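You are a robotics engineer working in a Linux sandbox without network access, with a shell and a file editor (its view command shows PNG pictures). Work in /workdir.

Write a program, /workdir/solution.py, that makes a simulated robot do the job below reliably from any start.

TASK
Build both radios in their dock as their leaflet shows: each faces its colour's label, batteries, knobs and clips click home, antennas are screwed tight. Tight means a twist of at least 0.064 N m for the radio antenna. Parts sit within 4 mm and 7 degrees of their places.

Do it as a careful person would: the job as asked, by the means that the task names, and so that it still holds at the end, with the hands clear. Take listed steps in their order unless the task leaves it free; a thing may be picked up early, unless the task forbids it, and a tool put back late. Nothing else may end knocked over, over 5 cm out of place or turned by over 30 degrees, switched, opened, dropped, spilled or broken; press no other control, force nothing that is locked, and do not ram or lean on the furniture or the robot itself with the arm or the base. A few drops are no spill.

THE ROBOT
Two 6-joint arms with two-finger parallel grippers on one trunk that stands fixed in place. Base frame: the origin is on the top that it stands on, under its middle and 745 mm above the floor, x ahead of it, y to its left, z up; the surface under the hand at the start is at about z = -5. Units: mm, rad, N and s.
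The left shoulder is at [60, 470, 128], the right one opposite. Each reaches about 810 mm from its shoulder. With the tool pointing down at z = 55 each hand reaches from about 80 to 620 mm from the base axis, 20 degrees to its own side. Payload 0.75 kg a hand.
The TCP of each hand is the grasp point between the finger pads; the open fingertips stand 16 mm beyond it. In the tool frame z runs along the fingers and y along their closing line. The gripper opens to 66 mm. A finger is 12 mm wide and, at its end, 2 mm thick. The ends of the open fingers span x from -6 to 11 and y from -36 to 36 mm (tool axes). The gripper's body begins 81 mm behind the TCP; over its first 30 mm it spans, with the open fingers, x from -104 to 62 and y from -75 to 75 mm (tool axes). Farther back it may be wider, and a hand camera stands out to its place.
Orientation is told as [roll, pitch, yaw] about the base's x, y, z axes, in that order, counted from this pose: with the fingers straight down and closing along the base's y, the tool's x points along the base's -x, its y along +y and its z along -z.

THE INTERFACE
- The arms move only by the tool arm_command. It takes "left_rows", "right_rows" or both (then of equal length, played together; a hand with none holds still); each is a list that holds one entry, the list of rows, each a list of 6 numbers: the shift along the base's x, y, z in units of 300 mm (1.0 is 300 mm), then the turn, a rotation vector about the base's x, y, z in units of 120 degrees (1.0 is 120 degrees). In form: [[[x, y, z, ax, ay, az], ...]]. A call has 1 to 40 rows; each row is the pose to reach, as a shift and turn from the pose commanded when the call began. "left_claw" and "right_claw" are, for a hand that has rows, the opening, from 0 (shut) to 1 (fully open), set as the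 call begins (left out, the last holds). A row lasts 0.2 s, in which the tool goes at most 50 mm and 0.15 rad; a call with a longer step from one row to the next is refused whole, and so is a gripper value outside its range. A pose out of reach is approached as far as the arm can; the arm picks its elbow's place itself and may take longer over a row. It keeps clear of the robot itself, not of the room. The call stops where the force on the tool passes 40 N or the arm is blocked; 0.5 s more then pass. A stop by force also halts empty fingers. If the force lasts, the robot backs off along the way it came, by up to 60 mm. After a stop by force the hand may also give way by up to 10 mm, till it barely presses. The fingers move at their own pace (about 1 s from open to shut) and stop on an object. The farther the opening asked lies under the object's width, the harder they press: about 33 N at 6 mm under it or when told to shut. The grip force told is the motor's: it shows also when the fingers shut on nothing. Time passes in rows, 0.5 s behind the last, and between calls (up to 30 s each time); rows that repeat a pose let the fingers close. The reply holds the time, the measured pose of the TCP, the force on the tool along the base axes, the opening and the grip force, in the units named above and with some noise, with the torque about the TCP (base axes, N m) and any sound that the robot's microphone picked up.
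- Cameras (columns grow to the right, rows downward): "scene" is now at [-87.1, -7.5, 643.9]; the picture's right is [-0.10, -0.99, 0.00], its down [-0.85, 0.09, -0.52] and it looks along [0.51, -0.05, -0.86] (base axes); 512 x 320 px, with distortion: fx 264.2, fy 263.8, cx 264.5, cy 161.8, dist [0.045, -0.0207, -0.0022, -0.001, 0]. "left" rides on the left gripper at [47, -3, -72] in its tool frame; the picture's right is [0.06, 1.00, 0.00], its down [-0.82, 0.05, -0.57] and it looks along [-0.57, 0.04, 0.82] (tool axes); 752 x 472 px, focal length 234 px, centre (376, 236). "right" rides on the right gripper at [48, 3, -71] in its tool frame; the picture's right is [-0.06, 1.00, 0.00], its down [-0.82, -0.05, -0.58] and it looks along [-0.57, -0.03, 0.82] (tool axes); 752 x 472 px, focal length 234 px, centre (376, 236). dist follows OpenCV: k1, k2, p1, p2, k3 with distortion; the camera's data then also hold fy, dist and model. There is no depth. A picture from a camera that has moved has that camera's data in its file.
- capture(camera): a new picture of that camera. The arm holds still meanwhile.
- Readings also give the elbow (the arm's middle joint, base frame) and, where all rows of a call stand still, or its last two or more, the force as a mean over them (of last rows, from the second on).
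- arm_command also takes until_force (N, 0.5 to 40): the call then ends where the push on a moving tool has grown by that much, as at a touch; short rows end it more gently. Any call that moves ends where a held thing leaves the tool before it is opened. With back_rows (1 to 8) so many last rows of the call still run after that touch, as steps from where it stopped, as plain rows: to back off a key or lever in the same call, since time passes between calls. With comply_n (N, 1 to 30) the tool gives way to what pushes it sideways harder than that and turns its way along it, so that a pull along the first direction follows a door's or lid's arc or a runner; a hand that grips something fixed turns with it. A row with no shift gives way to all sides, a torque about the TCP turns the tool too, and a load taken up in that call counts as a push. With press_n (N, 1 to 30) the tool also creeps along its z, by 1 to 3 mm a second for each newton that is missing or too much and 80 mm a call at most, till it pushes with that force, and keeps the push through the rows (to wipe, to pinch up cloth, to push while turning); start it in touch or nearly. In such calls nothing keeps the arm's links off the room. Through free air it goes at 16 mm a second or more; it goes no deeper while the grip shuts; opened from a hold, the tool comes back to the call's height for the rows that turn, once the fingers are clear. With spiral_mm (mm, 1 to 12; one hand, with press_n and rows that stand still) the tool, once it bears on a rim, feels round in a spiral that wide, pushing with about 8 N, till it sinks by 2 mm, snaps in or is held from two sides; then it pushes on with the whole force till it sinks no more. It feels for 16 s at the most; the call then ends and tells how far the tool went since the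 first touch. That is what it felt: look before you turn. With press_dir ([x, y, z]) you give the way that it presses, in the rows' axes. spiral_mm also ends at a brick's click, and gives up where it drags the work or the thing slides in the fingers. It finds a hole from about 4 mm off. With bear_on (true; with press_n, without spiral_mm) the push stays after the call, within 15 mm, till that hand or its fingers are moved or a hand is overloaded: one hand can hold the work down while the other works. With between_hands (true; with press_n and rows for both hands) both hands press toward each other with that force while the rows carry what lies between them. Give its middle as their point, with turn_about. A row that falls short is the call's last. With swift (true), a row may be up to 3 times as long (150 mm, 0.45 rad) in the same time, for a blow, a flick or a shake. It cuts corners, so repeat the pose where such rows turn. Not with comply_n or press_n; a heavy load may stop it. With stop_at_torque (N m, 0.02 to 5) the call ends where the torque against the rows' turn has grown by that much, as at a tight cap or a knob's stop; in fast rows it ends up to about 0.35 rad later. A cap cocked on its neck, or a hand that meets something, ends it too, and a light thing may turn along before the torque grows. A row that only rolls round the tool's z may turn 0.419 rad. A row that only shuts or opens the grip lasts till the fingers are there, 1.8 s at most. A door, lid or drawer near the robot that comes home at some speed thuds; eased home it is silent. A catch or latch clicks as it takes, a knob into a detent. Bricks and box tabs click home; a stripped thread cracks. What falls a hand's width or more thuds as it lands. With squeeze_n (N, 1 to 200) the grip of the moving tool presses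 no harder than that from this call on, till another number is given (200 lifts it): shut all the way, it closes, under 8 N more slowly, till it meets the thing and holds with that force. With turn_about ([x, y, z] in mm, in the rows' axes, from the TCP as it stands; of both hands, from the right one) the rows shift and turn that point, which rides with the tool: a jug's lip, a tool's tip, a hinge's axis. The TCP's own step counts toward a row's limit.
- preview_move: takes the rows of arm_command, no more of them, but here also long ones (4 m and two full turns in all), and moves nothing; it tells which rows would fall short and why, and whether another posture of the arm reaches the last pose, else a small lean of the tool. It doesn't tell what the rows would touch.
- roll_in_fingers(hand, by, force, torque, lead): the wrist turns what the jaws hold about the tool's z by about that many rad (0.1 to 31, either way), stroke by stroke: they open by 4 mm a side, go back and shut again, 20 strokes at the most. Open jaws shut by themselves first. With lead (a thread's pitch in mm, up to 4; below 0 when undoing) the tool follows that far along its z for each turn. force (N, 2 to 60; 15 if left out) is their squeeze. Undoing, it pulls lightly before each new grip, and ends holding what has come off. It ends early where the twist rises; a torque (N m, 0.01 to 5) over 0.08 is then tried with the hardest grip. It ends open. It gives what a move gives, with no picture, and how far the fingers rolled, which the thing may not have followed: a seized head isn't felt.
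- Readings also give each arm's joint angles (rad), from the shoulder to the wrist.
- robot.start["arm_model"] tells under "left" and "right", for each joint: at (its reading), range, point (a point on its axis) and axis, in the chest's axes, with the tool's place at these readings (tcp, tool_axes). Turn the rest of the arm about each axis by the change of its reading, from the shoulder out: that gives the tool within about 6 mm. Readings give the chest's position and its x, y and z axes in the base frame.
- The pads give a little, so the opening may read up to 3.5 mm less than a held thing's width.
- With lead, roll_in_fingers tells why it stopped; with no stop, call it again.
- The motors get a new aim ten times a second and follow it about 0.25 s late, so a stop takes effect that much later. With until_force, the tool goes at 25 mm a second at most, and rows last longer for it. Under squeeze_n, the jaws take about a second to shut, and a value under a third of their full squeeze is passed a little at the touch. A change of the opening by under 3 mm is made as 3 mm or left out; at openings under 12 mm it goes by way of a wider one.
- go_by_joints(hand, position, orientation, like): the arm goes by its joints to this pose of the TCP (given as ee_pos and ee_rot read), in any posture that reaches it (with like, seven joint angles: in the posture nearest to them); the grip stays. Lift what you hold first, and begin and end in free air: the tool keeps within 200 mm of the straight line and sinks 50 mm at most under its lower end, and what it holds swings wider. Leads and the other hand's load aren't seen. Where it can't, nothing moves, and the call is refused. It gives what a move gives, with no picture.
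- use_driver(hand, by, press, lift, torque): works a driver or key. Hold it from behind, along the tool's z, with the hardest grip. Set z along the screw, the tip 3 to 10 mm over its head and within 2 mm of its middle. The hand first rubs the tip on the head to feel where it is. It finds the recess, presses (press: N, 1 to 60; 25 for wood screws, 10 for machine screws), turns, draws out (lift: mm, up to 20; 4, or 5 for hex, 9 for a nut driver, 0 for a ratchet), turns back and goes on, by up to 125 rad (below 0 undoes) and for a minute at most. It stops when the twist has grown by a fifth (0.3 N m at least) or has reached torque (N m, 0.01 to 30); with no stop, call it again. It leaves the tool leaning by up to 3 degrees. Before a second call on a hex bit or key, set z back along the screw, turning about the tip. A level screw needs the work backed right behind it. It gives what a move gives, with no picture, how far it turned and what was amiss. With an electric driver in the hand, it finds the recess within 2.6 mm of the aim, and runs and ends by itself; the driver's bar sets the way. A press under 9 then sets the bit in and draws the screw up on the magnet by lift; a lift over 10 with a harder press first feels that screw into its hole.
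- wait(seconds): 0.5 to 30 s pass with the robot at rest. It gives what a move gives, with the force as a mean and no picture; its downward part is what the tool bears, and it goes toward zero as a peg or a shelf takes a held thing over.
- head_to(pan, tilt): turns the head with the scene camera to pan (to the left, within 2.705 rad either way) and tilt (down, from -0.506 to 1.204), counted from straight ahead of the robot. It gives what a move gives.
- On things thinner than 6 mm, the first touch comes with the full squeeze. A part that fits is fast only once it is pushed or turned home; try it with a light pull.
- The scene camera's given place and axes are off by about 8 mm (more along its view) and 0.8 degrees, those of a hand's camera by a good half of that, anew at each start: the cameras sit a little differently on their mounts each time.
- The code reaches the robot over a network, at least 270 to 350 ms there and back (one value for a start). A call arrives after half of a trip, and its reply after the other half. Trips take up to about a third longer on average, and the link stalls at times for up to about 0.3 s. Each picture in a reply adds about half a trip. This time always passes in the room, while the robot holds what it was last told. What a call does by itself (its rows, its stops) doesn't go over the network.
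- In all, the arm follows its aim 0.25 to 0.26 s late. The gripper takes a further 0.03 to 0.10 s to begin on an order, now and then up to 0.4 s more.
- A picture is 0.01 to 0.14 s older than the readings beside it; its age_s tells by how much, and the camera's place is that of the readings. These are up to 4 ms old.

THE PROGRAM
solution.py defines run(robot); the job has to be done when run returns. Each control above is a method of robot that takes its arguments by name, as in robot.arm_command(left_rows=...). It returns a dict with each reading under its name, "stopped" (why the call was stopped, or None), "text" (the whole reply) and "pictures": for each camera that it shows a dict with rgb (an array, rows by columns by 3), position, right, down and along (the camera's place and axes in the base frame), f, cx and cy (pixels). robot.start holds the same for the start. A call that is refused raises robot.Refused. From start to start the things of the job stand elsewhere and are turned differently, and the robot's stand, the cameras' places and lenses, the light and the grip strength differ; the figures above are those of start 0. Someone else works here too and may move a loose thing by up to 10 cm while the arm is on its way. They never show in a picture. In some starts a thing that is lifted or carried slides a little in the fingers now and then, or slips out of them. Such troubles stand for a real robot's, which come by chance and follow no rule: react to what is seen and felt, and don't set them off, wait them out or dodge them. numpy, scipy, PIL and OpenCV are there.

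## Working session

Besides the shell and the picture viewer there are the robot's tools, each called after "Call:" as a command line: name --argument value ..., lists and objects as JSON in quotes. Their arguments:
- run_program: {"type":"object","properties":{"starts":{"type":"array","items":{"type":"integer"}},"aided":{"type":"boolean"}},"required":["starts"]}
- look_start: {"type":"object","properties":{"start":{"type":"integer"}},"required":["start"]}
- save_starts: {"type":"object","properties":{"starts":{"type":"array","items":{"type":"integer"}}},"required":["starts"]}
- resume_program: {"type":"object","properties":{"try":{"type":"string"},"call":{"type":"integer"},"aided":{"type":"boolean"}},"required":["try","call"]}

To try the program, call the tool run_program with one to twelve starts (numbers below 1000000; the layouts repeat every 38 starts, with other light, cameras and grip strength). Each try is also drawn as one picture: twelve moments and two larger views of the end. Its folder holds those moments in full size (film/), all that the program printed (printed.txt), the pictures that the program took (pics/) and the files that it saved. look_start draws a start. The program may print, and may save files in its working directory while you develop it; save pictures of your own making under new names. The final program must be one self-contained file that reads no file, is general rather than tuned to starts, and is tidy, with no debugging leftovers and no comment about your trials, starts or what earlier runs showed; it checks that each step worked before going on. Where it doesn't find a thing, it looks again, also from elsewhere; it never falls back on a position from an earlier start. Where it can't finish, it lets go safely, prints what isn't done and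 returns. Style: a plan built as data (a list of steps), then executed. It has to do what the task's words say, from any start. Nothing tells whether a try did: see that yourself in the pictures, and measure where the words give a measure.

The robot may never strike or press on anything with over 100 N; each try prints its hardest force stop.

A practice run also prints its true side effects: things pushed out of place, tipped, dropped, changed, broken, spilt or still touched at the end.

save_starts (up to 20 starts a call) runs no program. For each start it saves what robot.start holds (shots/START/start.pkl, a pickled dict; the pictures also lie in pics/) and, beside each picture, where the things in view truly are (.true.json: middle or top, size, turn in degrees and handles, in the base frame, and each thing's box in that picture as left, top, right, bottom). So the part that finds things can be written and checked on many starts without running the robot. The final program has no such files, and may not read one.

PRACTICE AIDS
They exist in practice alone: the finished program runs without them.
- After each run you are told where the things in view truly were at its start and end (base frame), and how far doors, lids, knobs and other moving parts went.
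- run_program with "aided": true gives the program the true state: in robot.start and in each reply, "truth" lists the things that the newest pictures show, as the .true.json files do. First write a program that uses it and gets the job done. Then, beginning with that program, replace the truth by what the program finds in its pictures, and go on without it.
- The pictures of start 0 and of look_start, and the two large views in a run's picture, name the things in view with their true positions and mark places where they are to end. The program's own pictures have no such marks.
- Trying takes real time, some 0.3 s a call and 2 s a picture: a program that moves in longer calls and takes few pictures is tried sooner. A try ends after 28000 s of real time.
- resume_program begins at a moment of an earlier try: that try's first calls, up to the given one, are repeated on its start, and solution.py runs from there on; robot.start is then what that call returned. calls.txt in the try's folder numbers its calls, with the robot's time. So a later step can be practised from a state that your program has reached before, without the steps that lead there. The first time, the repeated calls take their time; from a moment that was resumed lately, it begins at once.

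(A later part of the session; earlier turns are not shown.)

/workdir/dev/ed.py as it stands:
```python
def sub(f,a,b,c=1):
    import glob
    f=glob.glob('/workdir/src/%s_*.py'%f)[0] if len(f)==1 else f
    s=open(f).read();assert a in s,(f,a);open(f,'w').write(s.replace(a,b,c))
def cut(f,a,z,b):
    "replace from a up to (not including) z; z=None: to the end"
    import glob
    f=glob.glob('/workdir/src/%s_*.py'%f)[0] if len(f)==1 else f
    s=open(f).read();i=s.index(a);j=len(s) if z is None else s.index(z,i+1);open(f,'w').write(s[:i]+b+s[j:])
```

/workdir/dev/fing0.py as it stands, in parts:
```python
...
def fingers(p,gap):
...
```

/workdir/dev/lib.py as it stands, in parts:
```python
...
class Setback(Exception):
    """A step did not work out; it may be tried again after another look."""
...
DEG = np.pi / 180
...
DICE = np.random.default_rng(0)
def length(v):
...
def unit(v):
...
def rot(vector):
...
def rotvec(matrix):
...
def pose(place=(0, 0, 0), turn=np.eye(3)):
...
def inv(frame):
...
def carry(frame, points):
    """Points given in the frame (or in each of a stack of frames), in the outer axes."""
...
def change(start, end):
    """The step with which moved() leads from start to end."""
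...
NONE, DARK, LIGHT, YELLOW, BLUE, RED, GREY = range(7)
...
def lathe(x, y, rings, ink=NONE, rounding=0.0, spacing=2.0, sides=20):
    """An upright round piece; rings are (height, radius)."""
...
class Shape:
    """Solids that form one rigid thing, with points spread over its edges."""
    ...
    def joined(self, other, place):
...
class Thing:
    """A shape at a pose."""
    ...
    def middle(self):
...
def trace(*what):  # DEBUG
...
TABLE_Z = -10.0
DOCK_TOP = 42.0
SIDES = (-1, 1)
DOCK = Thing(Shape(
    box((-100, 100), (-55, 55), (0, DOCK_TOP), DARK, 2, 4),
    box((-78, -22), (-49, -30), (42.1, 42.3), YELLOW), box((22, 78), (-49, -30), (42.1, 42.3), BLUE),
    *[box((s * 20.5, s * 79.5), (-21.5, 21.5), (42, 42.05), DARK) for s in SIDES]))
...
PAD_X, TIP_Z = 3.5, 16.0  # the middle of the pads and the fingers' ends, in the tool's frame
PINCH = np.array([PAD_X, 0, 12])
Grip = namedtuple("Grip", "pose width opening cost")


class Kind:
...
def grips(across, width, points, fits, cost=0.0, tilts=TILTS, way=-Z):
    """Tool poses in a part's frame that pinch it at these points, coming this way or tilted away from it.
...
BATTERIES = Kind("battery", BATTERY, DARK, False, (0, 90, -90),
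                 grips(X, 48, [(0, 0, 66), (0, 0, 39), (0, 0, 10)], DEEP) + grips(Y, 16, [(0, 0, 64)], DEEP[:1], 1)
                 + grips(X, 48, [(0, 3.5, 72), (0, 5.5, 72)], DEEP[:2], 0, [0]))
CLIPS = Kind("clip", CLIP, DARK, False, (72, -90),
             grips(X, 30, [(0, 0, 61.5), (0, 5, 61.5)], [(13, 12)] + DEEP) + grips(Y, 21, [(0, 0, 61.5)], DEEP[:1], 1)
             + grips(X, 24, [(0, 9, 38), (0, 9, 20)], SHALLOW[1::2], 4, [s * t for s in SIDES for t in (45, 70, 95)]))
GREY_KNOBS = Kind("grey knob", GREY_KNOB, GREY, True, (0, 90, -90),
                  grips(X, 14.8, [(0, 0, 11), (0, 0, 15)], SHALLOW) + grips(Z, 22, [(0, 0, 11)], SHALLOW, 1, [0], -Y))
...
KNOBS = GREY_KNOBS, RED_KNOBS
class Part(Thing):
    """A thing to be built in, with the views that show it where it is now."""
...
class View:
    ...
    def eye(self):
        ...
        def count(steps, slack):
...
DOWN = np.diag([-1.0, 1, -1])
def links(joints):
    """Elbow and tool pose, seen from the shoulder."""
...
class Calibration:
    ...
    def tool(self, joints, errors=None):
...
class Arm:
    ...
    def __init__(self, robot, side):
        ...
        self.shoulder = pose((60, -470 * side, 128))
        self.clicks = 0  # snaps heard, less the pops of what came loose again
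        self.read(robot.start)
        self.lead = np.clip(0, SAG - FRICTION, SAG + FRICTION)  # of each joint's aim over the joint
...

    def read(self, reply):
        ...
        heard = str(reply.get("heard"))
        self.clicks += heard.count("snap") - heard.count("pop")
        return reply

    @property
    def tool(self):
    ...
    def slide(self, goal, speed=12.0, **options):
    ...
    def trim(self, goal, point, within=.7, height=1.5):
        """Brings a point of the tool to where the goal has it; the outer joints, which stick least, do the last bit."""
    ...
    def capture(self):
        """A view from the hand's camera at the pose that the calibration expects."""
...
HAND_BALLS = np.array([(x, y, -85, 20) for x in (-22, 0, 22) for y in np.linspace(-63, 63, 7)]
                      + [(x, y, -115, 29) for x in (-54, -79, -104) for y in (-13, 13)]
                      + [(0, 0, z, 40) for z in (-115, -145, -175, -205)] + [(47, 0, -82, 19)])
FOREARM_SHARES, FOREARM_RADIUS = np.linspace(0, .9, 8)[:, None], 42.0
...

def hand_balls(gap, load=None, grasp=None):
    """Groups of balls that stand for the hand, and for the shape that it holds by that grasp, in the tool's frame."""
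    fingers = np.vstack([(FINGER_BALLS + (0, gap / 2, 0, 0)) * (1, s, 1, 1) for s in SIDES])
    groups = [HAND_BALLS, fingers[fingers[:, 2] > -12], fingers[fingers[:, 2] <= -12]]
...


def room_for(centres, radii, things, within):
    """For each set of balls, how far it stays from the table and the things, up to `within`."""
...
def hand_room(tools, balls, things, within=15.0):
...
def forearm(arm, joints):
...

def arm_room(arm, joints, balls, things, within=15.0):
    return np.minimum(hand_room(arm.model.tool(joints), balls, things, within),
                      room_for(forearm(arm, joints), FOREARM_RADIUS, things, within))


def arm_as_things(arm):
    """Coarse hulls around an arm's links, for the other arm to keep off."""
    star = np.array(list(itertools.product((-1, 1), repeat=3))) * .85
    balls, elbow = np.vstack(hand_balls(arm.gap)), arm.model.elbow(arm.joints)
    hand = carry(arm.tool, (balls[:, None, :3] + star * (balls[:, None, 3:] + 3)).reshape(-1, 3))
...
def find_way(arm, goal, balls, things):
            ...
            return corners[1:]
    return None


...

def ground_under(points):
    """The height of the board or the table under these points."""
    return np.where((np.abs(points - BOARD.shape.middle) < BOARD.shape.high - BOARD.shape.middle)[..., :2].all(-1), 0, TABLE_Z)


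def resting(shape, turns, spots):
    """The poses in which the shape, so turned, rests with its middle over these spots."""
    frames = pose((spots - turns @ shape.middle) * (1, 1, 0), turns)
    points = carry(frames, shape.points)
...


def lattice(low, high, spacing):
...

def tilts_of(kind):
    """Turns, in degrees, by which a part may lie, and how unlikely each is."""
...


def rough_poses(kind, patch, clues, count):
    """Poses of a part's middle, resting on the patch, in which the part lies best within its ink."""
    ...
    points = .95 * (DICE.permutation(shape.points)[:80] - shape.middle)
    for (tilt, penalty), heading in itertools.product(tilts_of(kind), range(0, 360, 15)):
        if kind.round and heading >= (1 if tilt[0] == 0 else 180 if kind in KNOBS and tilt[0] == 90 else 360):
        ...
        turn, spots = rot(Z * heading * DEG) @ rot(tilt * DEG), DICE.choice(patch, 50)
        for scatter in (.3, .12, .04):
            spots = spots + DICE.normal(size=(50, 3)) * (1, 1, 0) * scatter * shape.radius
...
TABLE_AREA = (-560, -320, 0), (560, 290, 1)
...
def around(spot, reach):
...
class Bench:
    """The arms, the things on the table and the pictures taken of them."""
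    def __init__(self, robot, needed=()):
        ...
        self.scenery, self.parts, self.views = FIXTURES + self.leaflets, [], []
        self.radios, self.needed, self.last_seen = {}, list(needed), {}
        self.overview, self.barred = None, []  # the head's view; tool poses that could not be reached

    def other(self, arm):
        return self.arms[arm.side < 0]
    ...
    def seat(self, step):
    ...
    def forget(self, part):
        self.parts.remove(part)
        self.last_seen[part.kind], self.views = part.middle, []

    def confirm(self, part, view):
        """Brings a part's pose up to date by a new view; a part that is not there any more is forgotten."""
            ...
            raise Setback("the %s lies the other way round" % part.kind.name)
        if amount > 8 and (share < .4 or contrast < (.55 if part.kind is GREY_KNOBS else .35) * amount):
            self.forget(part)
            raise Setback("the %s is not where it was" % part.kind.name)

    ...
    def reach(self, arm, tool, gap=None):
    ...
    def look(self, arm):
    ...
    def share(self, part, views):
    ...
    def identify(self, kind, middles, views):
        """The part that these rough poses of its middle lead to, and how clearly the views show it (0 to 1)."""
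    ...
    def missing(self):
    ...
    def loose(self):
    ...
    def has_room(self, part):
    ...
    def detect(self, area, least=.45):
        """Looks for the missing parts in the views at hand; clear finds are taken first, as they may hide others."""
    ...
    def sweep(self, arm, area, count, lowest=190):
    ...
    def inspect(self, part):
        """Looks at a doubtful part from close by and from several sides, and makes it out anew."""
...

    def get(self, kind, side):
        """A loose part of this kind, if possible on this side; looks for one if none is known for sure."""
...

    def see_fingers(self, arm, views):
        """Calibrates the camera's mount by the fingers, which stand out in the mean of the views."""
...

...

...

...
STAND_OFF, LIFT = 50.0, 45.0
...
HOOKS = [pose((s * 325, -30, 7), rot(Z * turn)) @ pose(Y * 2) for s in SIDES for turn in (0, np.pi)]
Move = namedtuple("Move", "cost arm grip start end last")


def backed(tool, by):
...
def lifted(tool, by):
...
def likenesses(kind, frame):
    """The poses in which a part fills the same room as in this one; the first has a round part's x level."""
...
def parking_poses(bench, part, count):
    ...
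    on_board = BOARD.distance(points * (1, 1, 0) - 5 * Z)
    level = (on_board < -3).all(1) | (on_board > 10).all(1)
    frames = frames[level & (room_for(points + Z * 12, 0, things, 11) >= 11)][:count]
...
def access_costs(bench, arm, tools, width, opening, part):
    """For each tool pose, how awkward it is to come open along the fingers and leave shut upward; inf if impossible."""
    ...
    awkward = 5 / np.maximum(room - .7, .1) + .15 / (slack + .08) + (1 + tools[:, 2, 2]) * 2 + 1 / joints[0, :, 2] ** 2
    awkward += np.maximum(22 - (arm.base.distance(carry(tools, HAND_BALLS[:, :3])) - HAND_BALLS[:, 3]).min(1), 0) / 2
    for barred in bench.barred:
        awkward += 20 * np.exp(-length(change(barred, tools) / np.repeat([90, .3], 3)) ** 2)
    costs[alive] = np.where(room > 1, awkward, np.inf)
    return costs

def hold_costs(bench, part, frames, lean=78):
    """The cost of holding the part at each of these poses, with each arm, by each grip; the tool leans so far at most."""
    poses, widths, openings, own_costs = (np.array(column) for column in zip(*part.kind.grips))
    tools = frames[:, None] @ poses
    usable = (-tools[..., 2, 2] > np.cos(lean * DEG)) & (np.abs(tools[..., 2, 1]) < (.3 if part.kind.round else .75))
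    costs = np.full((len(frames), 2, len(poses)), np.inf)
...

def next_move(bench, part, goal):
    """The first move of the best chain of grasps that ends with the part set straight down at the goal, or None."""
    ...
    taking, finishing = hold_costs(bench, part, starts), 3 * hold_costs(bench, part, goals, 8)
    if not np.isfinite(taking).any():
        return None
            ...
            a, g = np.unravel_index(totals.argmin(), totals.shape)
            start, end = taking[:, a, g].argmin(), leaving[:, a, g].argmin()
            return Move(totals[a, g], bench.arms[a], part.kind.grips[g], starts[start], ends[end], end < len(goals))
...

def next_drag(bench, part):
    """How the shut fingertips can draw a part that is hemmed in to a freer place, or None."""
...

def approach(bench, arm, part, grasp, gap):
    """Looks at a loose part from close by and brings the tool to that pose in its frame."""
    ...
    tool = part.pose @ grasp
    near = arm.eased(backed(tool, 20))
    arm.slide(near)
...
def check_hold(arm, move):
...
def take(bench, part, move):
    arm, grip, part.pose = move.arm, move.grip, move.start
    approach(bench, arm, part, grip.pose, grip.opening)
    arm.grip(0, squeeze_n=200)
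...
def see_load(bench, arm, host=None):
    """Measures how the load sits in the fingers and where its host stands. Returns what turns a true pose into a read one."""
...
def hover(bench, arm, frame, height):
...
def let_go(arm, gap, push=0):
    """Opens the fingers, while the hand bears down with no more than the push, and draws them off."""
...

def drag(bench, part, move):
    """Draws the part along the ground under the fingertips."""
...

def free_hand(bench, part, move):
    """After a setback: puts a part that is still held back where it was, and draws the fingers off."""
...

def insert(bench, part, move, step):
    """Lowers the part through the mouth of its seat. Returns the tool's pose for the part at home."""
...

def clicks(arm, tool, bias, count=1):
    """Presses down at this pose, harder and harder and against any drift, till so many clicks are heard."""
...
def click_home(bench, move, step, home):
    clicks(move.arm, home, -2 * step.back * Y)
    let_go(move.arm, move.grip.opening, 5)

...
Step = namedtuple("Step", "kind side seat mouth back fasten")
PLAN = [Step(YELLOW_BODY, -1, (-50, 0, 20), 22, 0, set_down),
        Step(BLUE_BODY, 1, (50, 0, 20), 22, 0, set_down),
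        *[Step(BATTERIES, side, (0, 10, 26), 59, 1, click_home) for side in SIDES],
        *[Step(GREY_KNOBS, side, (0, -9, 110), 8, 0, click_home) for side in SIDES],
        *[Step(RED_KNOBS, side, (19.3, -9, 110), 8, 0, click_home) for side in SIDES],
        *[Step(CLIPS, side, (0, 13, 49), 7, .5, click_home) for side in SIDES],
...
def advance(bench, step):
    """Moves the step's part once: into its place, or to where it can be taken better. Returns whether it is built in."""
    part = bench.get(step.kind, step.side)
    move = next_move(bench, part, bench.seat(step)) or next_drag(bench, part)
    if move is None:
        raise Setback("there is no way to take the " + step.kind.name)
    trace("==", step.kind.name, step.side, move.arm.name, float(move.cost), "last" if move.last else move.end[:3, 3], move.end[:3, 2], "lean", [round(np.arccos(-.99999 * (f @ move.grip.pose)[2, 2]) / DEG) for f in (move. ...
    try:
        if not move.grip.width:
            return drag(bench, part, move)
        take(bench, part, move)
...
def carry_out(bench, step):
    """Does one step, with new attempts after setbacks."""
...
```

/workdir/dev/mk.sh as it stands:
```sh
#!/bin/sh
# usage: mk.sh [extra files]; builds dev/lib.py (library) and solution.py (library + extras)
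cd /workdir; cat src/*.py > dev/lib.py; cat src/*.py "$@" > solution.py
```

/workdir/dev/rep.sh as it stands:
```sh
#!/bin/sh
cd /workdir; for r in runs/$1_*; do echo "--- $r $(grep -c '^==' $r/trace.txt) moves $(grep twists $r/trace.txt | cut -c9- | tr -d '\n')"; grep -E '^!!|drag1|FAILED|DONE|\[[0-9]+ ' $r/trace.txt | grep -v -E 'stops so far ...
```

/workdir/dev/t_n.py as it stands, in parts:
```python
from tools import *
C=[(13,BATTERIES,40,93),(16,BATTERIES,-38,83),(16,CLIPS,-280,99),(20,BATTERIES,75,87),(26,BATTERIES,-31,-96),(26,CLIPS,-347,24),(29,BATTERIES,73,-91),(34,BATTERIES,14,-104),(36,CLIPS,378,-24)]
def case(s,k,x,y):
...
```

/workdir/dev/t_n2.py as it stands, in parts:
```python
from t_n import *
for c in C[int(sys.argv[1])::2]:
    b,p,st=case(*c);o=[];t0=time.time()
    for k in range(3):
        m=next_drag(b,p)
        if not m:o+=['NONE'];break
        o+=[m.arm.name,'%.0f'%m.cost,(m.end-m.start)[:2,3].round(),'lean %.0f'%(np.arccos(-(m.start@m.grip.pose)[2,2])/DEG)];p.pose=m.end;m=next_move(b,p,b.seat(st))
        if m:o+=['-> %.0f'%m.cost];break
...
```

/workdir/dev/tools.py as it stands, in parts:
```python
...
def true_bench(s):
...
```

```bash
cd /workdir && cp -r src /tmp/src_030
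cat > /tmp/e.py <<'E'
import sys;sys.path.insert(0,'dev')
from ed import *
sub('e','''

def hand_balls(''','''# where the robot does not let a hand go, seen from that arm's shoulder
GUARDED = Thing(Shape(*[lathe(0, 0, [(-160, radius), (top, radius)], NONE, 12, 30) for top, radius in ((-41, 111), (70, 60))]))


def hand_balls('''.replace('# where','\n# where',1))
sub('e','''def arm_room(arm, joints, balls, things, within=15.0):
    return np.minimum(hand_room(arm.model.tool(joints), balls, things, within),
                      room_for(forearm(arm, joints), FOREARM_RADIUS, things, within))
''','''def arm_room(arm, joints, balls, things, within=15.0):
    room = np.minimum(hand_room(arm.model.tool(joints), balls, things, within),
                      room_for(forearm(arm, joints), FOREARM_RADIUS, things, within))
    tools, hand = links(joints)[1], np.vstack(balls[:3])
    near = length(tools[:, :2, 3]) < 270
    if near.any():
        room[near] = np.minimum(room[near], (GUARDED.distance(carry(tools[near], hand[:, :3]), 50) - hand[:, 3]).min(1))
    return room
''')
sub('h','''    awkward += np.maximum(22 - (arm.base.distance(carry(tools, HAND_BALLS[:, :3])) - HAND_BALLS[:, 3]).min(1), 0) / 2
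''','')
cut('h','def next_drag',None,'''def next_shove(bench, part):
    """How the shut fingers can push a part that is hemmed in to a freer place, or None."""
    things, points, shoves = bench.things(part), carry(part.pose, part.shape.points), []
    centre, height = points.mean(0), points[:, 2].min() + 5
    for heading in range(0, 360, 20):
        ahead, aside, _ = rot(Z * heading * DEG).T
        behind = np.max((centre - points) @ ahead - 3 * np.maximum(np.abs((centre - points) @ aside) - 5, 0))
        tips = centre * (1, 1, 0) + Z * height - (behind + DICE.uniform(4, 20, (700, 1))) * ahead + DICE.uniform(0, 4, (700, 1)) * Z
        turns = rot(DICE.normal(size=(700, 3)) * (.45, .45, 0)) @ rot(Z * DICE.uniform(-np.pi, np.pi, (700, 1))) @ DOWN
        tools = (pose(tips, turns) @ pose((-PAD_X, 0, -TIP_Z)))[turns[:, 2, 2] < -.5]
        starting = [access_costs(bench, arm, tools, 0, 0, None) for arm in bench.arms]
        for distance in (25, 50, 85) if np.isfinite(starting).any() else ():
            way = pose(np.linspace(0, distance, 9)[:, None] * ahead)
            room = room_for(carry(way, points + 6 * Z), 0, things, 4)
            if room.min() < min(room[0] - 1, 2):
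                break
            gain = np.sort(hold_costs(bench, part, likenesses(part.kind, way[-1] @ part.pose)[:1]), None)[:12]
            cost = np.minimum(gain, 40).mean() + distance / 20 + 8 * (ground_under(carry(way[-1], centre)) < height - 10)
            for arm, costs in zip(bench.arms, starting):
                best = np.argsort(costs)[:30]
                totals = cost + costs[best] + sum(access_costs(bench, arm, pose(8 * ahead) @ way[k] @ tools[best], 0, 0, part) for k in (2, 5, 8)) / 2
                grip = Grip(inv(part.pose) @ tools[best[totals.argmin()]], 0, 0, 0)
                shoves.append(Move(totals.min(), arm, grip, part.pose, way[-1] @ part.pose, False))
    return min((shove for shove in shoves if shove.cost < np.inf), key=lambda shove: shove.cost, default=None)
''')
cut('i','def drag(','def free_hand','''def shove(bench, part, move):
    """Pushes the part along the ground with the shut fingers."""
    arm, shift = move.arm, move.end[:3, 3] - move.start[:3, 3]
    approach(bench, arm, part, move.grip.pose, 0)
    arm.slide(pose(shift + 8 * unit(shift)) @ part.pose @ move.grip.pose, 6, push=0)
    trace("  shoved", shift, change(part.pose @ move.grip.pose, arm.tool)[:3], arm.force)  # DEBUG
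    part.pose, part.views, part.doubtful, bench.views = pose(shift) @ part.pose, [], True, []
    let_go(arm, 0)


''')
sub('j','next_drag','next_shove');sub('j','return drag(','return shove(')
E
python /tmp/e.py; sh dev/mk.sh; sed -i 's/next_drag/next_shove/' dev/t_n2.py; sed -i 's/drag1/shoved/' dev/rep.sh; sed -i 's/(36,CLIPS,378,-24)\]/(36,CLIPS,378,-24),(29,CLIPS,357,0),(34,RED_KNOBS,395,118)]/' dev/t_n.py; cat dev/both.sh; cd dev; (python t_n2.py 0 & python t_n2.py 1; wait)
```

```text
#!/bin/sh
cd /workdir; cat src/*.py > dev/lib.py; cd dev; export OMP_NUM_THREADS=1; (python $1 0 > /tmp/a1 2>&1 & python $1 1 > /tmp/a2 2>&1; wait); cat /tmp/a1 /tmp/a2
13 battery left 19 [85.  0.] lean 32 -> 34 6s
16 clip left 9 [23.  9.] lean 27 -> 42 6s
26 battery right 13 [-50.   0.] lean 15 -> 34 8s
29 battery right 29 [-47. -17.] lean 7 -> 57 8s
36 clip right 40 [-4. 25.] lean 43 -> 66 5s
34 red knob right 32 [23. -9.] lean 5 -> 56 6s
16 battery left 14 [-85.   0.] lean 20 -> 76 7s
20 battery right 11 [-38.  32.] lean 29 -> 37 7s
26 clip left 45 [-19.  16.] lean 29 left 45 [23. -9.] lean 38 left 44 [-19.  16.] lean 22 14s
34 battery left 14 [-85.   0.] lean 4 -> 55 9s
29 clip right 52 [  4. -25.] lean 26 right 47 [-4. 25.] lean 42 -> 53 6s
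```

```bash
cd /workdir && cat > /tmp/e.py <<'E'
import sys;sys.path.insert(0,'dev')
from ed import *
sub('h','''Move = namedtuple("Move", "cost arm grip start end last")
''','''SQUARE = np.eye(4)[None]
ASKEW = pose(PINCH, rot(np.array(list(itertools.product((0, -12, 12, -24, 24), [0], (0, -18, 18)))[1:]) * DEG)) @ pose(-PINCH)
# entry: where the tool goes first, in the part's frame; last: whether the end is the part's seat
Move = namedtuple("Move", "cost arm grip entry start end last")
''')
sub('h','''def hold_costs(bench, part, frames, lean=78):''','''def hold_costs(bench, part, frames, lean=78, skew=SQUARE):''')
sub('h','tools = frames[:, None] @ poses\n','tools = frames[:, None] @ poses @ skew\n')
sub('h','''    costs[alive] = np.where(room > 1, awkward, np.inf)''','''    costs[alive] = np.where((room > 1) & (awkward < 33), awkward, np.inf)''')
cut('h','def next_move','    if not np.isfinite(taking)','''def next_grasp(bench, part, goal, skews):
    """The first move of the best chain of grasps that ends with the part set straight down at the goal, or None."""
    starts, goals = likenesses(part.kind, part.pose), likenesses(part.kind, goal)
    taking = np.concatenate([hold_costs(bench, part, starts, skew=skew) + 12 * length(rotvec(skew[:3, :3])) for skew in skews])
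    finishing = 3 * hold_costs(bench, part, goals, 8)
''')
cut('h','            start, end = taking','    return None','''            (skew, start), end = divmod(taking[:, a, g].argmin(), len(starts)), leaving[:, a, g].argmin()
            grip, cost = part.kind.grips[g], taking[:, a, g].min()
            return Move(cost, bench.arms[a], grip, grip.pose @ skews[skew], starts[start], ends[end], end < len(goals))
''')
cut('h','                grip = Grip(inv(part.pose)',None,'''                entry = inv(part.pose) @ tools[best[totals.argmin()]]
                yield Move(totals.min(), arm, SHUT, entry, part.pose, way[-1] @ part.pose, False)


def next_move(bench, part, goal):
    """A square grasp if there is one; else one askew, which turns the part as the fingers shut, or a shove."""
    moves = [next_grasp(bench, part, goal, SQUARE)]
    if not moves[0] or moves[0].cost > 16:
        moves += [next_grasp(bench, part, goal, ASKEW), *shoves(bench, part)]
    moves = [move for move in moves if move and move.cost < np.inf]
    if not moves:
        raise Setback("there is no way to take the " + part.kind.name)
    return min(moves, key=lambda move: move.cost)
''')
sub('h','''def next_shove(bench, part):
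    """How the shut fingers can push a part that is hemmed in to a freer place, or None."""
    things, points, shoves = bench.things(part), carry(part.pose, part.shape.points), []
''','''def shoves(bench, part):
    """Moves by which the shut fingers can push a part that is hemmed in; the freer it comes, the less they cost."""
    things, points = bench.things(part), carry(part.pose, part.shape.points)
''')
sub('b','''Grip = namedtuple("Grip", "pose width opening cost")
''','''Grip = namedtuple("Grip", "pose width opening cost")
SHUT = Grip(None, 0, 0, 0)
''')
sub('i','approach(bench, arm, part, grip.pose, grip.opening)','approach(bench, part, move)')
sub('i','approach(bench, arm, part, move.grip.pose, 0)','approach(bench, part, move)')
sub('i','part.pose @ move.grip.pose','part.pose @ move.entry',2)
cut('i','def approach','    near = arm.eased','''def approach(bench, part, move):
    """Looks at a loose part from close by and brings the tool to it."""
    arm, part.pose = move.arm, move.start
    bench.reach(arm, backed(part.pose @ move.entry, STAND_OFF), move.grip.opening)
    bench.confirm(part, bench.look(arm))
    tool = part.pose @ move.entry
''')
sub('i','arm, grip, part.pose = move.arm, move.grip, move.start','arm, grip = move.arm, move.grip')
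cut('j','    move = next_move','    trace("=="','''    move = next_move(bench, part, bench.seat(step))
''')
sub('j','(f @ move.grip.pose)','(f @ move.entry)')
sub('j','move.grip[1:])','move.grip[1:], "SHOVE" if move.grip is SHUT else "" if np.allclose(move.entry, move.grip.pose) else "SKEW %s" % (rotvec((inv(move.grip.pose) @ move.entry)[:3, :3]) / DEG).round())')
sub('j','if not move.grip.width:','if move.grip is SHUT:')
E
python /tmp/e.py; sh dev/mk.sh; cat > dev/t_n2.py <<'E'
from t_n import *
def desc(m):return '%s%.0f%s'%(m.arm.name[0].upper(),m.cost,'shove%s'%(m.end-m.start)[:2,3].round() if m.grip is SHUT else '' if np.allclose(m.entry,m.grip.pose) else 'skew%s'%(rotvec((inv(m.grip.pose)@m.entry)[:3,:3])/DEG).round()[::2])
def chain(b,p,goal):
    o=[]
    for k in range(7):
        try:m=next_move(b,p,goal)
        except Setback:o+=['NONE(%d,%d)'%tuple(p.middle[:2])];break
        o+=[desc(m)];p.pose=m.end
        if m.last:break
    return o
if __name__=='__main__':
  for c in C[int(sys.argv[1])::2]:
    b,p,st=case(*c);t0=time.time();print(c[0],p.kind.name,*chain(b,p,b.seat(st)),'%.0fs'%(time.time()-t0))
E
cat > dev/t_plan.py <<'E'
from t_n2 import *
for s in range(int(sys.argv[1]),38,2):
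    b=true_bench(s);t0=time.time();o=[]
    for st in PLAN:
        c=[p for p in b.loose() if p.kind is st.kind]
        if not c:o.append(st.kind.name[:2]+'?');continue
        p=max(c,key=lambda p:p.middle[0]*st.side);o.append(st.kind.name[:2]+':'+''.join(chain(b,p,b.seat(st))))
        if st.side in b.radios:b.parts.remove(p);h=b.radios[st.side];h.shape=h.shape.joined(p.shape,st.seat)
        else:p.pose=b.seat(st);b.radios[st.side]=p
    print(s,' '.join(o),'%ds'%(time.time()-t0),flush=True)
E
sh dev/both.sh t_n2.py
```

```text
13 battery R13skew[  0. -18.] R5 R2 6s
16 clip L9shove[23.  9.] L3 L5 5s
26 battery R13shove[-50.   0.] L4 L2 4s
29 battery R9skew[12. 18.] R2 5s
36 clip R40shove[-4. 25.] R7 R3 R5 5s
34 red knob R15 R6 R2 2s
16 battery L14shove[-85.   0.] L4 R3 R4 L2 8s
20 battery R11shove[-38.  32.] L5 R2 6s
26 clip L13skew[-12.  18.] L3 L5 5s
34 battery L14skew[ 24. -18.] L2 5s
29 clip R10 R5 1s
```

```bash
cd /workdir && cat > /tmp/e.py <<'E'
import sys;sys.path.insert(0,'dev')
from ed import *
sub('h','+ 12 * length(rotvec','+ 20 * length(rotvec')
cut('i','def insert(','def clicks(','''def sinks(arm, move, tool, enough):
    """Lowers the tool from this pose by degrees; returns whether it sank far enough before it met something."""
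    for depth in np.arange(7, enough + 8, 2.5):
        arm.slide(lifted(tool, -depth), 4, push=0)
        check_hold(arm, move)
        sunk = tool[2, 3] - arm.tool[2, 3]
        trace("  entered", carry(arm.tool, PINCH) - carry(tool, PINCH), arm.force)  # DEBUG
        if sunk > enough or arm.snaps or depth - sunk > 5.5:
            break
    return sunk > enough or arm.snaps > 0


def insert(bench, part, move, step):
    """Lowers the part through the mouth of its seat, feeling around for it. Returns the tool's pose for the part at home."""
    arm, host = move.arm, bench.radios.get(step.side)
    arm.snaps, arm.pops, turn = 0, 0, inv(bench.seat(step)) @ move.end
    hover(bench, arm, move.end, step.mouth + 25)
    home = see_load(bench, arm, host) @ bench.seat(step) @ turn @ arm.grasp
    for attempt in range(18):
        aside = pose(rot(Z * 2.4 * attempt) @ X * .65 * max(attempt - 1, 0) ** .5 + Y * step.back)
        arm.slide(aside @ lifted(home, step.mouth + 6), 8)
        if attempt % 3 == 0:
            home = see_load(bench, arm, host) @ bench.seat(step) @ turn @ arm.grasp
        arm.trim(aside @ lifted(home, step.mouth + 5), PINCH if part.kind is CLIPS else inv(arm.grasp)[:3, 3], .9, 3)
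        if sinks(arm, move, aside @ lifted(home, step.mouth), np.clip(step.mouth / 3, 3, 5.5)):
            arm.slide(pose(-Y * step.back) @ home, 7, push=3)
            trace("  lowered", change(home, arm.tool) * [1, 1, 1, 57, 57, 57], arm.force)  # DEBUG
            return pose(-Y * step.back) @ home
    raise Setback("the %s does not go into its place" % part.kind.name)


def set_down(bench, move, step, home):
    arm = move.arm
    for force in (6, 12):
        if arm.tool[2, 3] > home[2, 3] + 2.5:
            arm.slide(home, 4, push=force)
    if arm.tool[2, 3] > home[2, 3] + 9:
        raise Setback("the %s sticks on the dock's rim" % step.kind.name)
    let_go(arm, move.grip.opening)


''')
sub('i','''    clicks(move.arm, home, -2 * step.back * Y)
''','''    """Presses the part in; only a battery, which sits tight before it clicks, is let go without a click."""
    clicks(move.arm, home, -2 * step.back * Y)
    if not move.arm.snaps and step.kind is not BATTERIES:
        raise Setback("the %s did not click home" % step.kind.name)
''')
sub('d','''        self.clicks = 0  # snaps heard, less the pops of what came loose again
''','''        self.snaps = self.pops = 0  # heard as parts click home, and as they come loose again
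''')
sub('d','''        self.clicks += heard.count("snap") - heard.count("pop")
        return reply
''','''        self.snaps, self.pops = self.snaps + heard.count("snap"), self.pops + heard.count("pop")
        return reply

    @property
    def clicks(self):
        return self.snaps - self.pops
''')
cut('f','def ground_under','def resting','''def ground_under(points):
    """The height of the dock's pockets, its top, the board or the table under these points."""
    x, y = np.abs(points[..., 0]), points[..., 1]
    levels = [(np.abs(x - 50) < 31) & (np.abs(y) < 23), (x < 98) & (np.abs(y) < 53), (x < 380) & (np.abs(y - 10) < 120)]
    return np.select(levels, [POCKET_Z, DOCK_TOP, 0], TABLE_Z)


''')
sub('b','DOCK_TOP = 42.0','DOCK_TOP, POCKET_Z = 42.0, 20.0')
sub('j','0, 20), 22, 0, set','0, POCKET_Z), 22, 0, set',2)
sub('h','level = (on_board < -3).all(1) | (on_board > 10).all(1)','level = ((on_board < -3).all(1) | (on_board > 10).all(1)) & (ground_under(points) <= 0).all(1)')
E
python /tmp/e.py; sh dev/mk.sh; cat dev/t_det.py; sh dev/both.sh t_det.py
```

```text
from tools import *
import os
def judge(p):
    T=[t for t in b.truth if KN.get(t['name']) is p.kind];t=min(T,key=lambda t:length(carry(inv(b.D),t['centre'])-p.middle));P=true_pose(t,b.D)
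    e=length(carry(inv(b.D),t['centre'])-p.middle);a=np.degrees(np.arccos(abs(P[:3,2]@p.pose[:3,2])*.99999)) if p.kind.round else length(change(P,p.pose)[3:])/DEG
    return '%s %s'%(p.kind.name[:2],'/'.join('%d'%(100*s) for s in np.atleast_1d(p.score)))+(' !e%.0f a%.0f'%(e,a) if e>2.5 or a>7 else '')
G=[]
lib.debug_guess=lambda b,p,ok:G.append(p)
for run in RUNS[int(sys.argv[1])::2] if len(sys.argv[1])==1 else sys.argv[1:]:
    b=cached(run);b.needed=[s.kind for s in PLAN];t0=time.time();G.clear()
    if os.environ.get('TL'):b.scenery[-2:]=[Thing(LEAFLET,true_pose(t,b.D)) for t in b.truth if 'leaf' in t['name']]
    b.detect(TABLE_AREA)
    rest=sorted([p for p in G if p not in b.parts],key=lambda p:-np.atleast_1d(p.score)[0])[:int(os.environ.get('N',2))]
    print(run[9:],'|'.join(judge(p) for p in b.parts),'MISSING'*bool(b.missing()),*[k.name[:2] for k in b.missing()],'REJ','|'.join(judge(p) for p in rest),'%ds'%(time.time()-t0),flush=True)
    pickle.dump([(p.kind.name,p.pose,[b.views.index(v) for v in p.views]) for p in b.parts],open('/tmp/parts_%s.pkl'%run,'wb'))
0 ye 77/84 !e1 a152|bl 71/93 !e1 a10|re 71/98|re 67/98|cl 86/98|ba 84/98|ba 81/97|cl 79/92|an 82/94|an 79/91|gr 79/82 !e3 a1|gr 72/92  REJ gr 67/59 !e291 a49|gr 65/61 !e83 a90 66s
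4 ye 64/85|bl 60/86|re 66/89|re 64/96|ba 84/96|cl 82/98|an 78/93|ba 76/96|an 76/95|cl 74/93|gr 71/93|gr 70/77 !e1 a9  REJ gr 68/59 !e122 a68|gr 65/60 !e284 a57 46s
7 ye 68/93 !e3 a178|bl 62/79|re 76/94|re 72/85|ba 86/97|ba 86/96|cl 83/97|an 82/93|an 78/93|cl 75/98|gr 76/85 !e1 a15|gr 74/82 !e4 a35  REJ gr 75/54 !e61 a79|gr 71/69 !e52 a35 52s
14 ye 71/89|bl 71/88 !e1 a94|re 72/99|re 72/98|ba 87/99|ba 82/98 !e1 a9|an 82/94|cl 79/97|cl 77/96|an 68/87|gr 80/74 !e199 a28|gr 74/85 !e1 a65  REJ gr 73/80 !e2 a14|gr 73/72 !e197 a46 48s
17 ye 67/91|bl 59/79 !e2 a169|re 71/98|re 67/97|cl 82/96|an 82/95|ba 82/98|an 80/95|ba 80/98|cl 77/91|gr 89/99|gr 77/96  REJ gr 67/70 !e191 a18|gr 65/66 !e131 a13 36s
26 ye 63/80|bl 62/90|re 74/94|re 70/95|an 81/92|ba 78/96|cl 73/90|cl 70/91|an 79/91|ba 58/83|gr 81/88|gr 75/78  REJ ba 79/97|ba 78/96 82s
37 ye 70/91|bl 68/87|re 67/96|re 63/88|ba 85/99|ba 83/97|an 79/93|cl 73/94 !e2 a9|an 71/90|cl 72/94|gr 71/73 !e2 a59|gr 70/73 !e1 a70  REJ cl 69/94|cl 67/93 !e1 a8 57s
5 ye 65/85|bl 67/92|re 76/85 !e3 a29|re 72/92|cl 82/95|an 81/86|ba 79/90|an 77/90|ba 72/91|cl 82/98|gr 78/91|gr 68/92 !e1 a9  REJ gr 73/57 !e99 a47|ba 71/93 47s
3 ye 65/83|bl 59/89|re 70/88|re 65/98|cl 80/97|an 79/90|ba 77/98 !e2 a17|cl 77/93|an 76/93|ba 71/98|gr 89/98|gr 74/70  REJ gr 73/87 !e290 a89|gr 64/60 !e91 a11 45s
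13 ye 68/91|bl 64/90|re 74/98 !e3 a1|re 70/98|ba 87/99|cl 81/96|cl 77/97|an 77/92|an 76/95|ba 65/85|gr 77/90|gr 70/58 !e3 a9  REJ ba 76/99|ba 65/85 45s
15 ye 74/85|bl 66/81|re 73/98|re 72/88|cl 85/99|an 80/90|an 76/89|ba 72/84|ba 67/88|cl 63/82|gr 79/91 !e1 a7|gr 74/94  REJ ba 70/89|gr 69/64 !e246 a70 81s
20 ye 72/86 !e2 a56|bl 70/89|re 69/98|re 68/71|ba 90/99|cl 81/98|an 81/88|cl 80/97|ba 70/89|an 82/95|gr 81/97 !e1 a83|gr 77/85 !e1 a89  REJ cl 79/97|gr 68/73 !e240 a63 54s
34 ye 73/94|bl 63/91|re 73/90|re 61/85|cl 82/98|ba 81/97|an 79/96|an 75/89|cl 73/95|ba 72/91 !e1 a13|gr 86/99|gr 67/77 !e0 a13  REJ gr 70/83 !e195 a48|gr 66/56 !e110 a47 53s
```

```bash
cd /workdir && cat > /tmp/e.py <<'E'
import sys;sys.path.insert(0,'dev')
from ed import *
cut('g','    def get(','    def see_fingers','''    def search_dock(self, step):
        """Looks for the step's part on the dock and in its seat, where only its outline tells it from what lies behind."""
        kind, shape = step.kind, step.kind.shape
        views = self.sweep(self.arms[step.side > 0], around((0, 0), 81), 6, 130)
        spots = lattice((-90, -40, 0), (91, 41, 1), 20).reshape(-1, 3)
        frames = [frame for turn, penalty in turns_of(kind, 30) if not penalty for frame in resting(shape, turn, spots)]
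        frames = [frame for frame in frames if self.has_room(Part(kind, frame))]
        frames += [self.seat(step) @ pose(Z * height) for height in np.linspace(0, step.mouth, 9)]
        score, part = self.identify(kind, np.array(frames) @ pose(shape.middle), views)
        if part:  # DEBUG
            part.score = score, self.share(part, part.views)  # DEBUG
            trace("  on dock", len(frames), float(score))  # DEBUG
            debug_guess(self, part, score > .5 and self.has_room(part))  # DEBUG
        if score > .5 and self.has_room(part):
            self.parts.append(part)

    def get(self, step):
        """A loose part for the step: one on the dock, else if possible one on its side. Looks for those that are lost."""
        searches = 0
        for _ in range(14):
            parts = [part for part in self.loose() if part.kind is step.kind]
            if self.lost_at is not None:
                spot, self.lost_at = self.lost_at, None
                self.sweep(self.arms[int(spot[0] > 0)], around(spot, 121), 5, 150)
                self.detect(around(spot, 230))
                if step.kind in self.missing() and DOCK.distance(spot * (1, 1, 0)) < 80:
                    self.search_dock(step)
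            elif parts:
                part = max(parts, key=lambda part: (ground_under(part.middle) > 0, part.middle[0] * step.side))
                if not part.doubtful:
                    return part
                self.inspect(part)
            elif searches < 3:
                searches += 1
                self.views = []
                for arm in self.arms:
                    self.sweep(arm, around((arm.side * 260, -10), 261), 6 + 2 * searches, 170)
                self.detect(TABLE_AREA)
        raise Setback("no %s was found" % step.kind.name)

''')
sub('g','self.radios, self.needed, self.last_seen = {}, list(needed), {}','self.radios, self.needed, self.lost_at = {}, list(needed), None')
sub('g','self.last_seen[part.kind], self.views','self.lost_at, self.views')
sub('j','bench.get(step.kind, step.side)','bench.get(step)')
cut('f','def tilts_of','def rough_poses','''def turns_of(kind, spacing):
    """Turns by which a part may lie, with headings so many degrees apart, and how unlikely each is."""
    if kind.round:
        tilts = [(X * 0, 0), (X * 90, 0), (X * 60, .1)] + ([] if kind in KNOBS else [(X * 105, .1), (X * 30, .1)])
    else:
        tilts = [(X * tilt, 0) for tilt in {*kind.rests, 0, 90, 180}] + [(Y * 90, 0), (Y * -90, 0)]
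        tilts += [(axis * tilt, .1) for axis in (X, Y) for tilt in (-140, -110, -70, -45, -20, 20, 40, 60, 110, 140)]
    for tilt, penalty in tilts:
        circle = 1 if kind.round and tilt[0] == 0 else 180 if kind in KNOBS and tilt[0] == 90 else 360
        for heading in range(0, circle, spacing):
            yield rot(Z * heading * DEG) @ rot(tilt * DEG), penalty


''')
cut('f','    for (tilt, penalty), heading in','        for scatter','''    for turn, penalty in turns_of(kind, 15):
        spots = DICE.choice(patch, 50)
''')
sub('g','''        if amount > 8 and (share < .4 or contrast < (.55 if part.kind is GREY_KNOBS else .35) * amount):
            self.forget(part)
''','''        self.misled = amount > 8 and (share < (.4 if self.misled else .6)
                                      or contrast < (.55 if part.kind is GREY_KNOBS else .35) * amount)
        if self.misled:
            self.forget(part)
''')
sub('g','''        self.overview, self.barred = None, []  # the head's view; tool poses that could not be reached
''','''        self.overview, self.barred = None, []  # the head's view; tool poses that could not be reached
        self.misled = False  # whether the last close look did not show the part; the next one is judged more mildly
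''')
E
python /tmp/e.py; cat > dev/x_drop.py <<'E'

PATIENCE=12
_rng=np.random.default_rng();_insert=insert;_n=[0]
def insert(bench,part,move,step):
    if _rng.uniform()<.62:
        arm=move.arm;_f=arm.follow
        def f(path,gap=None,**k):
            T=arm.model.tool(path)[:,:3,3];d=length(T[:,:2]-T[-1,:2]);_f(path[:np.argmax(d<=_rng.uniform(0,80))+1])
        arm.follow=f
        try:hover(bench,arm,move.end,step.mouth+25)
        finally:del arm.follow
        trace('!! DROP at',(arm.tool@inv(arm.grasp))[:3,3]);arm.grip(arm.gap+10);arm.grip(0)
        o=bench.robot.capture(camera='scene');t=nearest_truth(bench,o,part.kind,arm.tool[:3,3])
        if t:trace('!! lies',carry(inv(bench.D),t['centre']),t['tilt'])
        raise Setback('dropped')
    return _insert(bench,part,move,step)
_get=Bench.get
def get(b,step):
    if b.lost_at is not None:_n[0]+=1;save(b,'state%d%02d.pkl'%(_n[0],PLAN.index(step)))
    return _get(b,step)
Bench.get=get
def steps(b,k0):
    for k,step in list(enumerate(PLAN))[k0%100:6]:
        try:carry_out(b,step)
        except Setback as r:print('FAILED',k,r);trace('FAILED',k,str(r));break
    else:trace('DONE')
_adv=advance
class Stop(Exception):pass
def advance(b,step):
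    try:return _adv(b,step)
    except Setback as s:
        if 'was found' in str(s):trace('FAILED',str(s));raise Stop
        raise
_run=run
def run(robot):
    with suppress(Stop):_run(robot)
E
rm -f runs/029_*/state*.pkl runs/030_start{13,15,20,34}/state*.pkl; sh dev/mk.sh dev/x_aid.py dev/x1.py dev/x_drop.py
```

```text
(no output)
```

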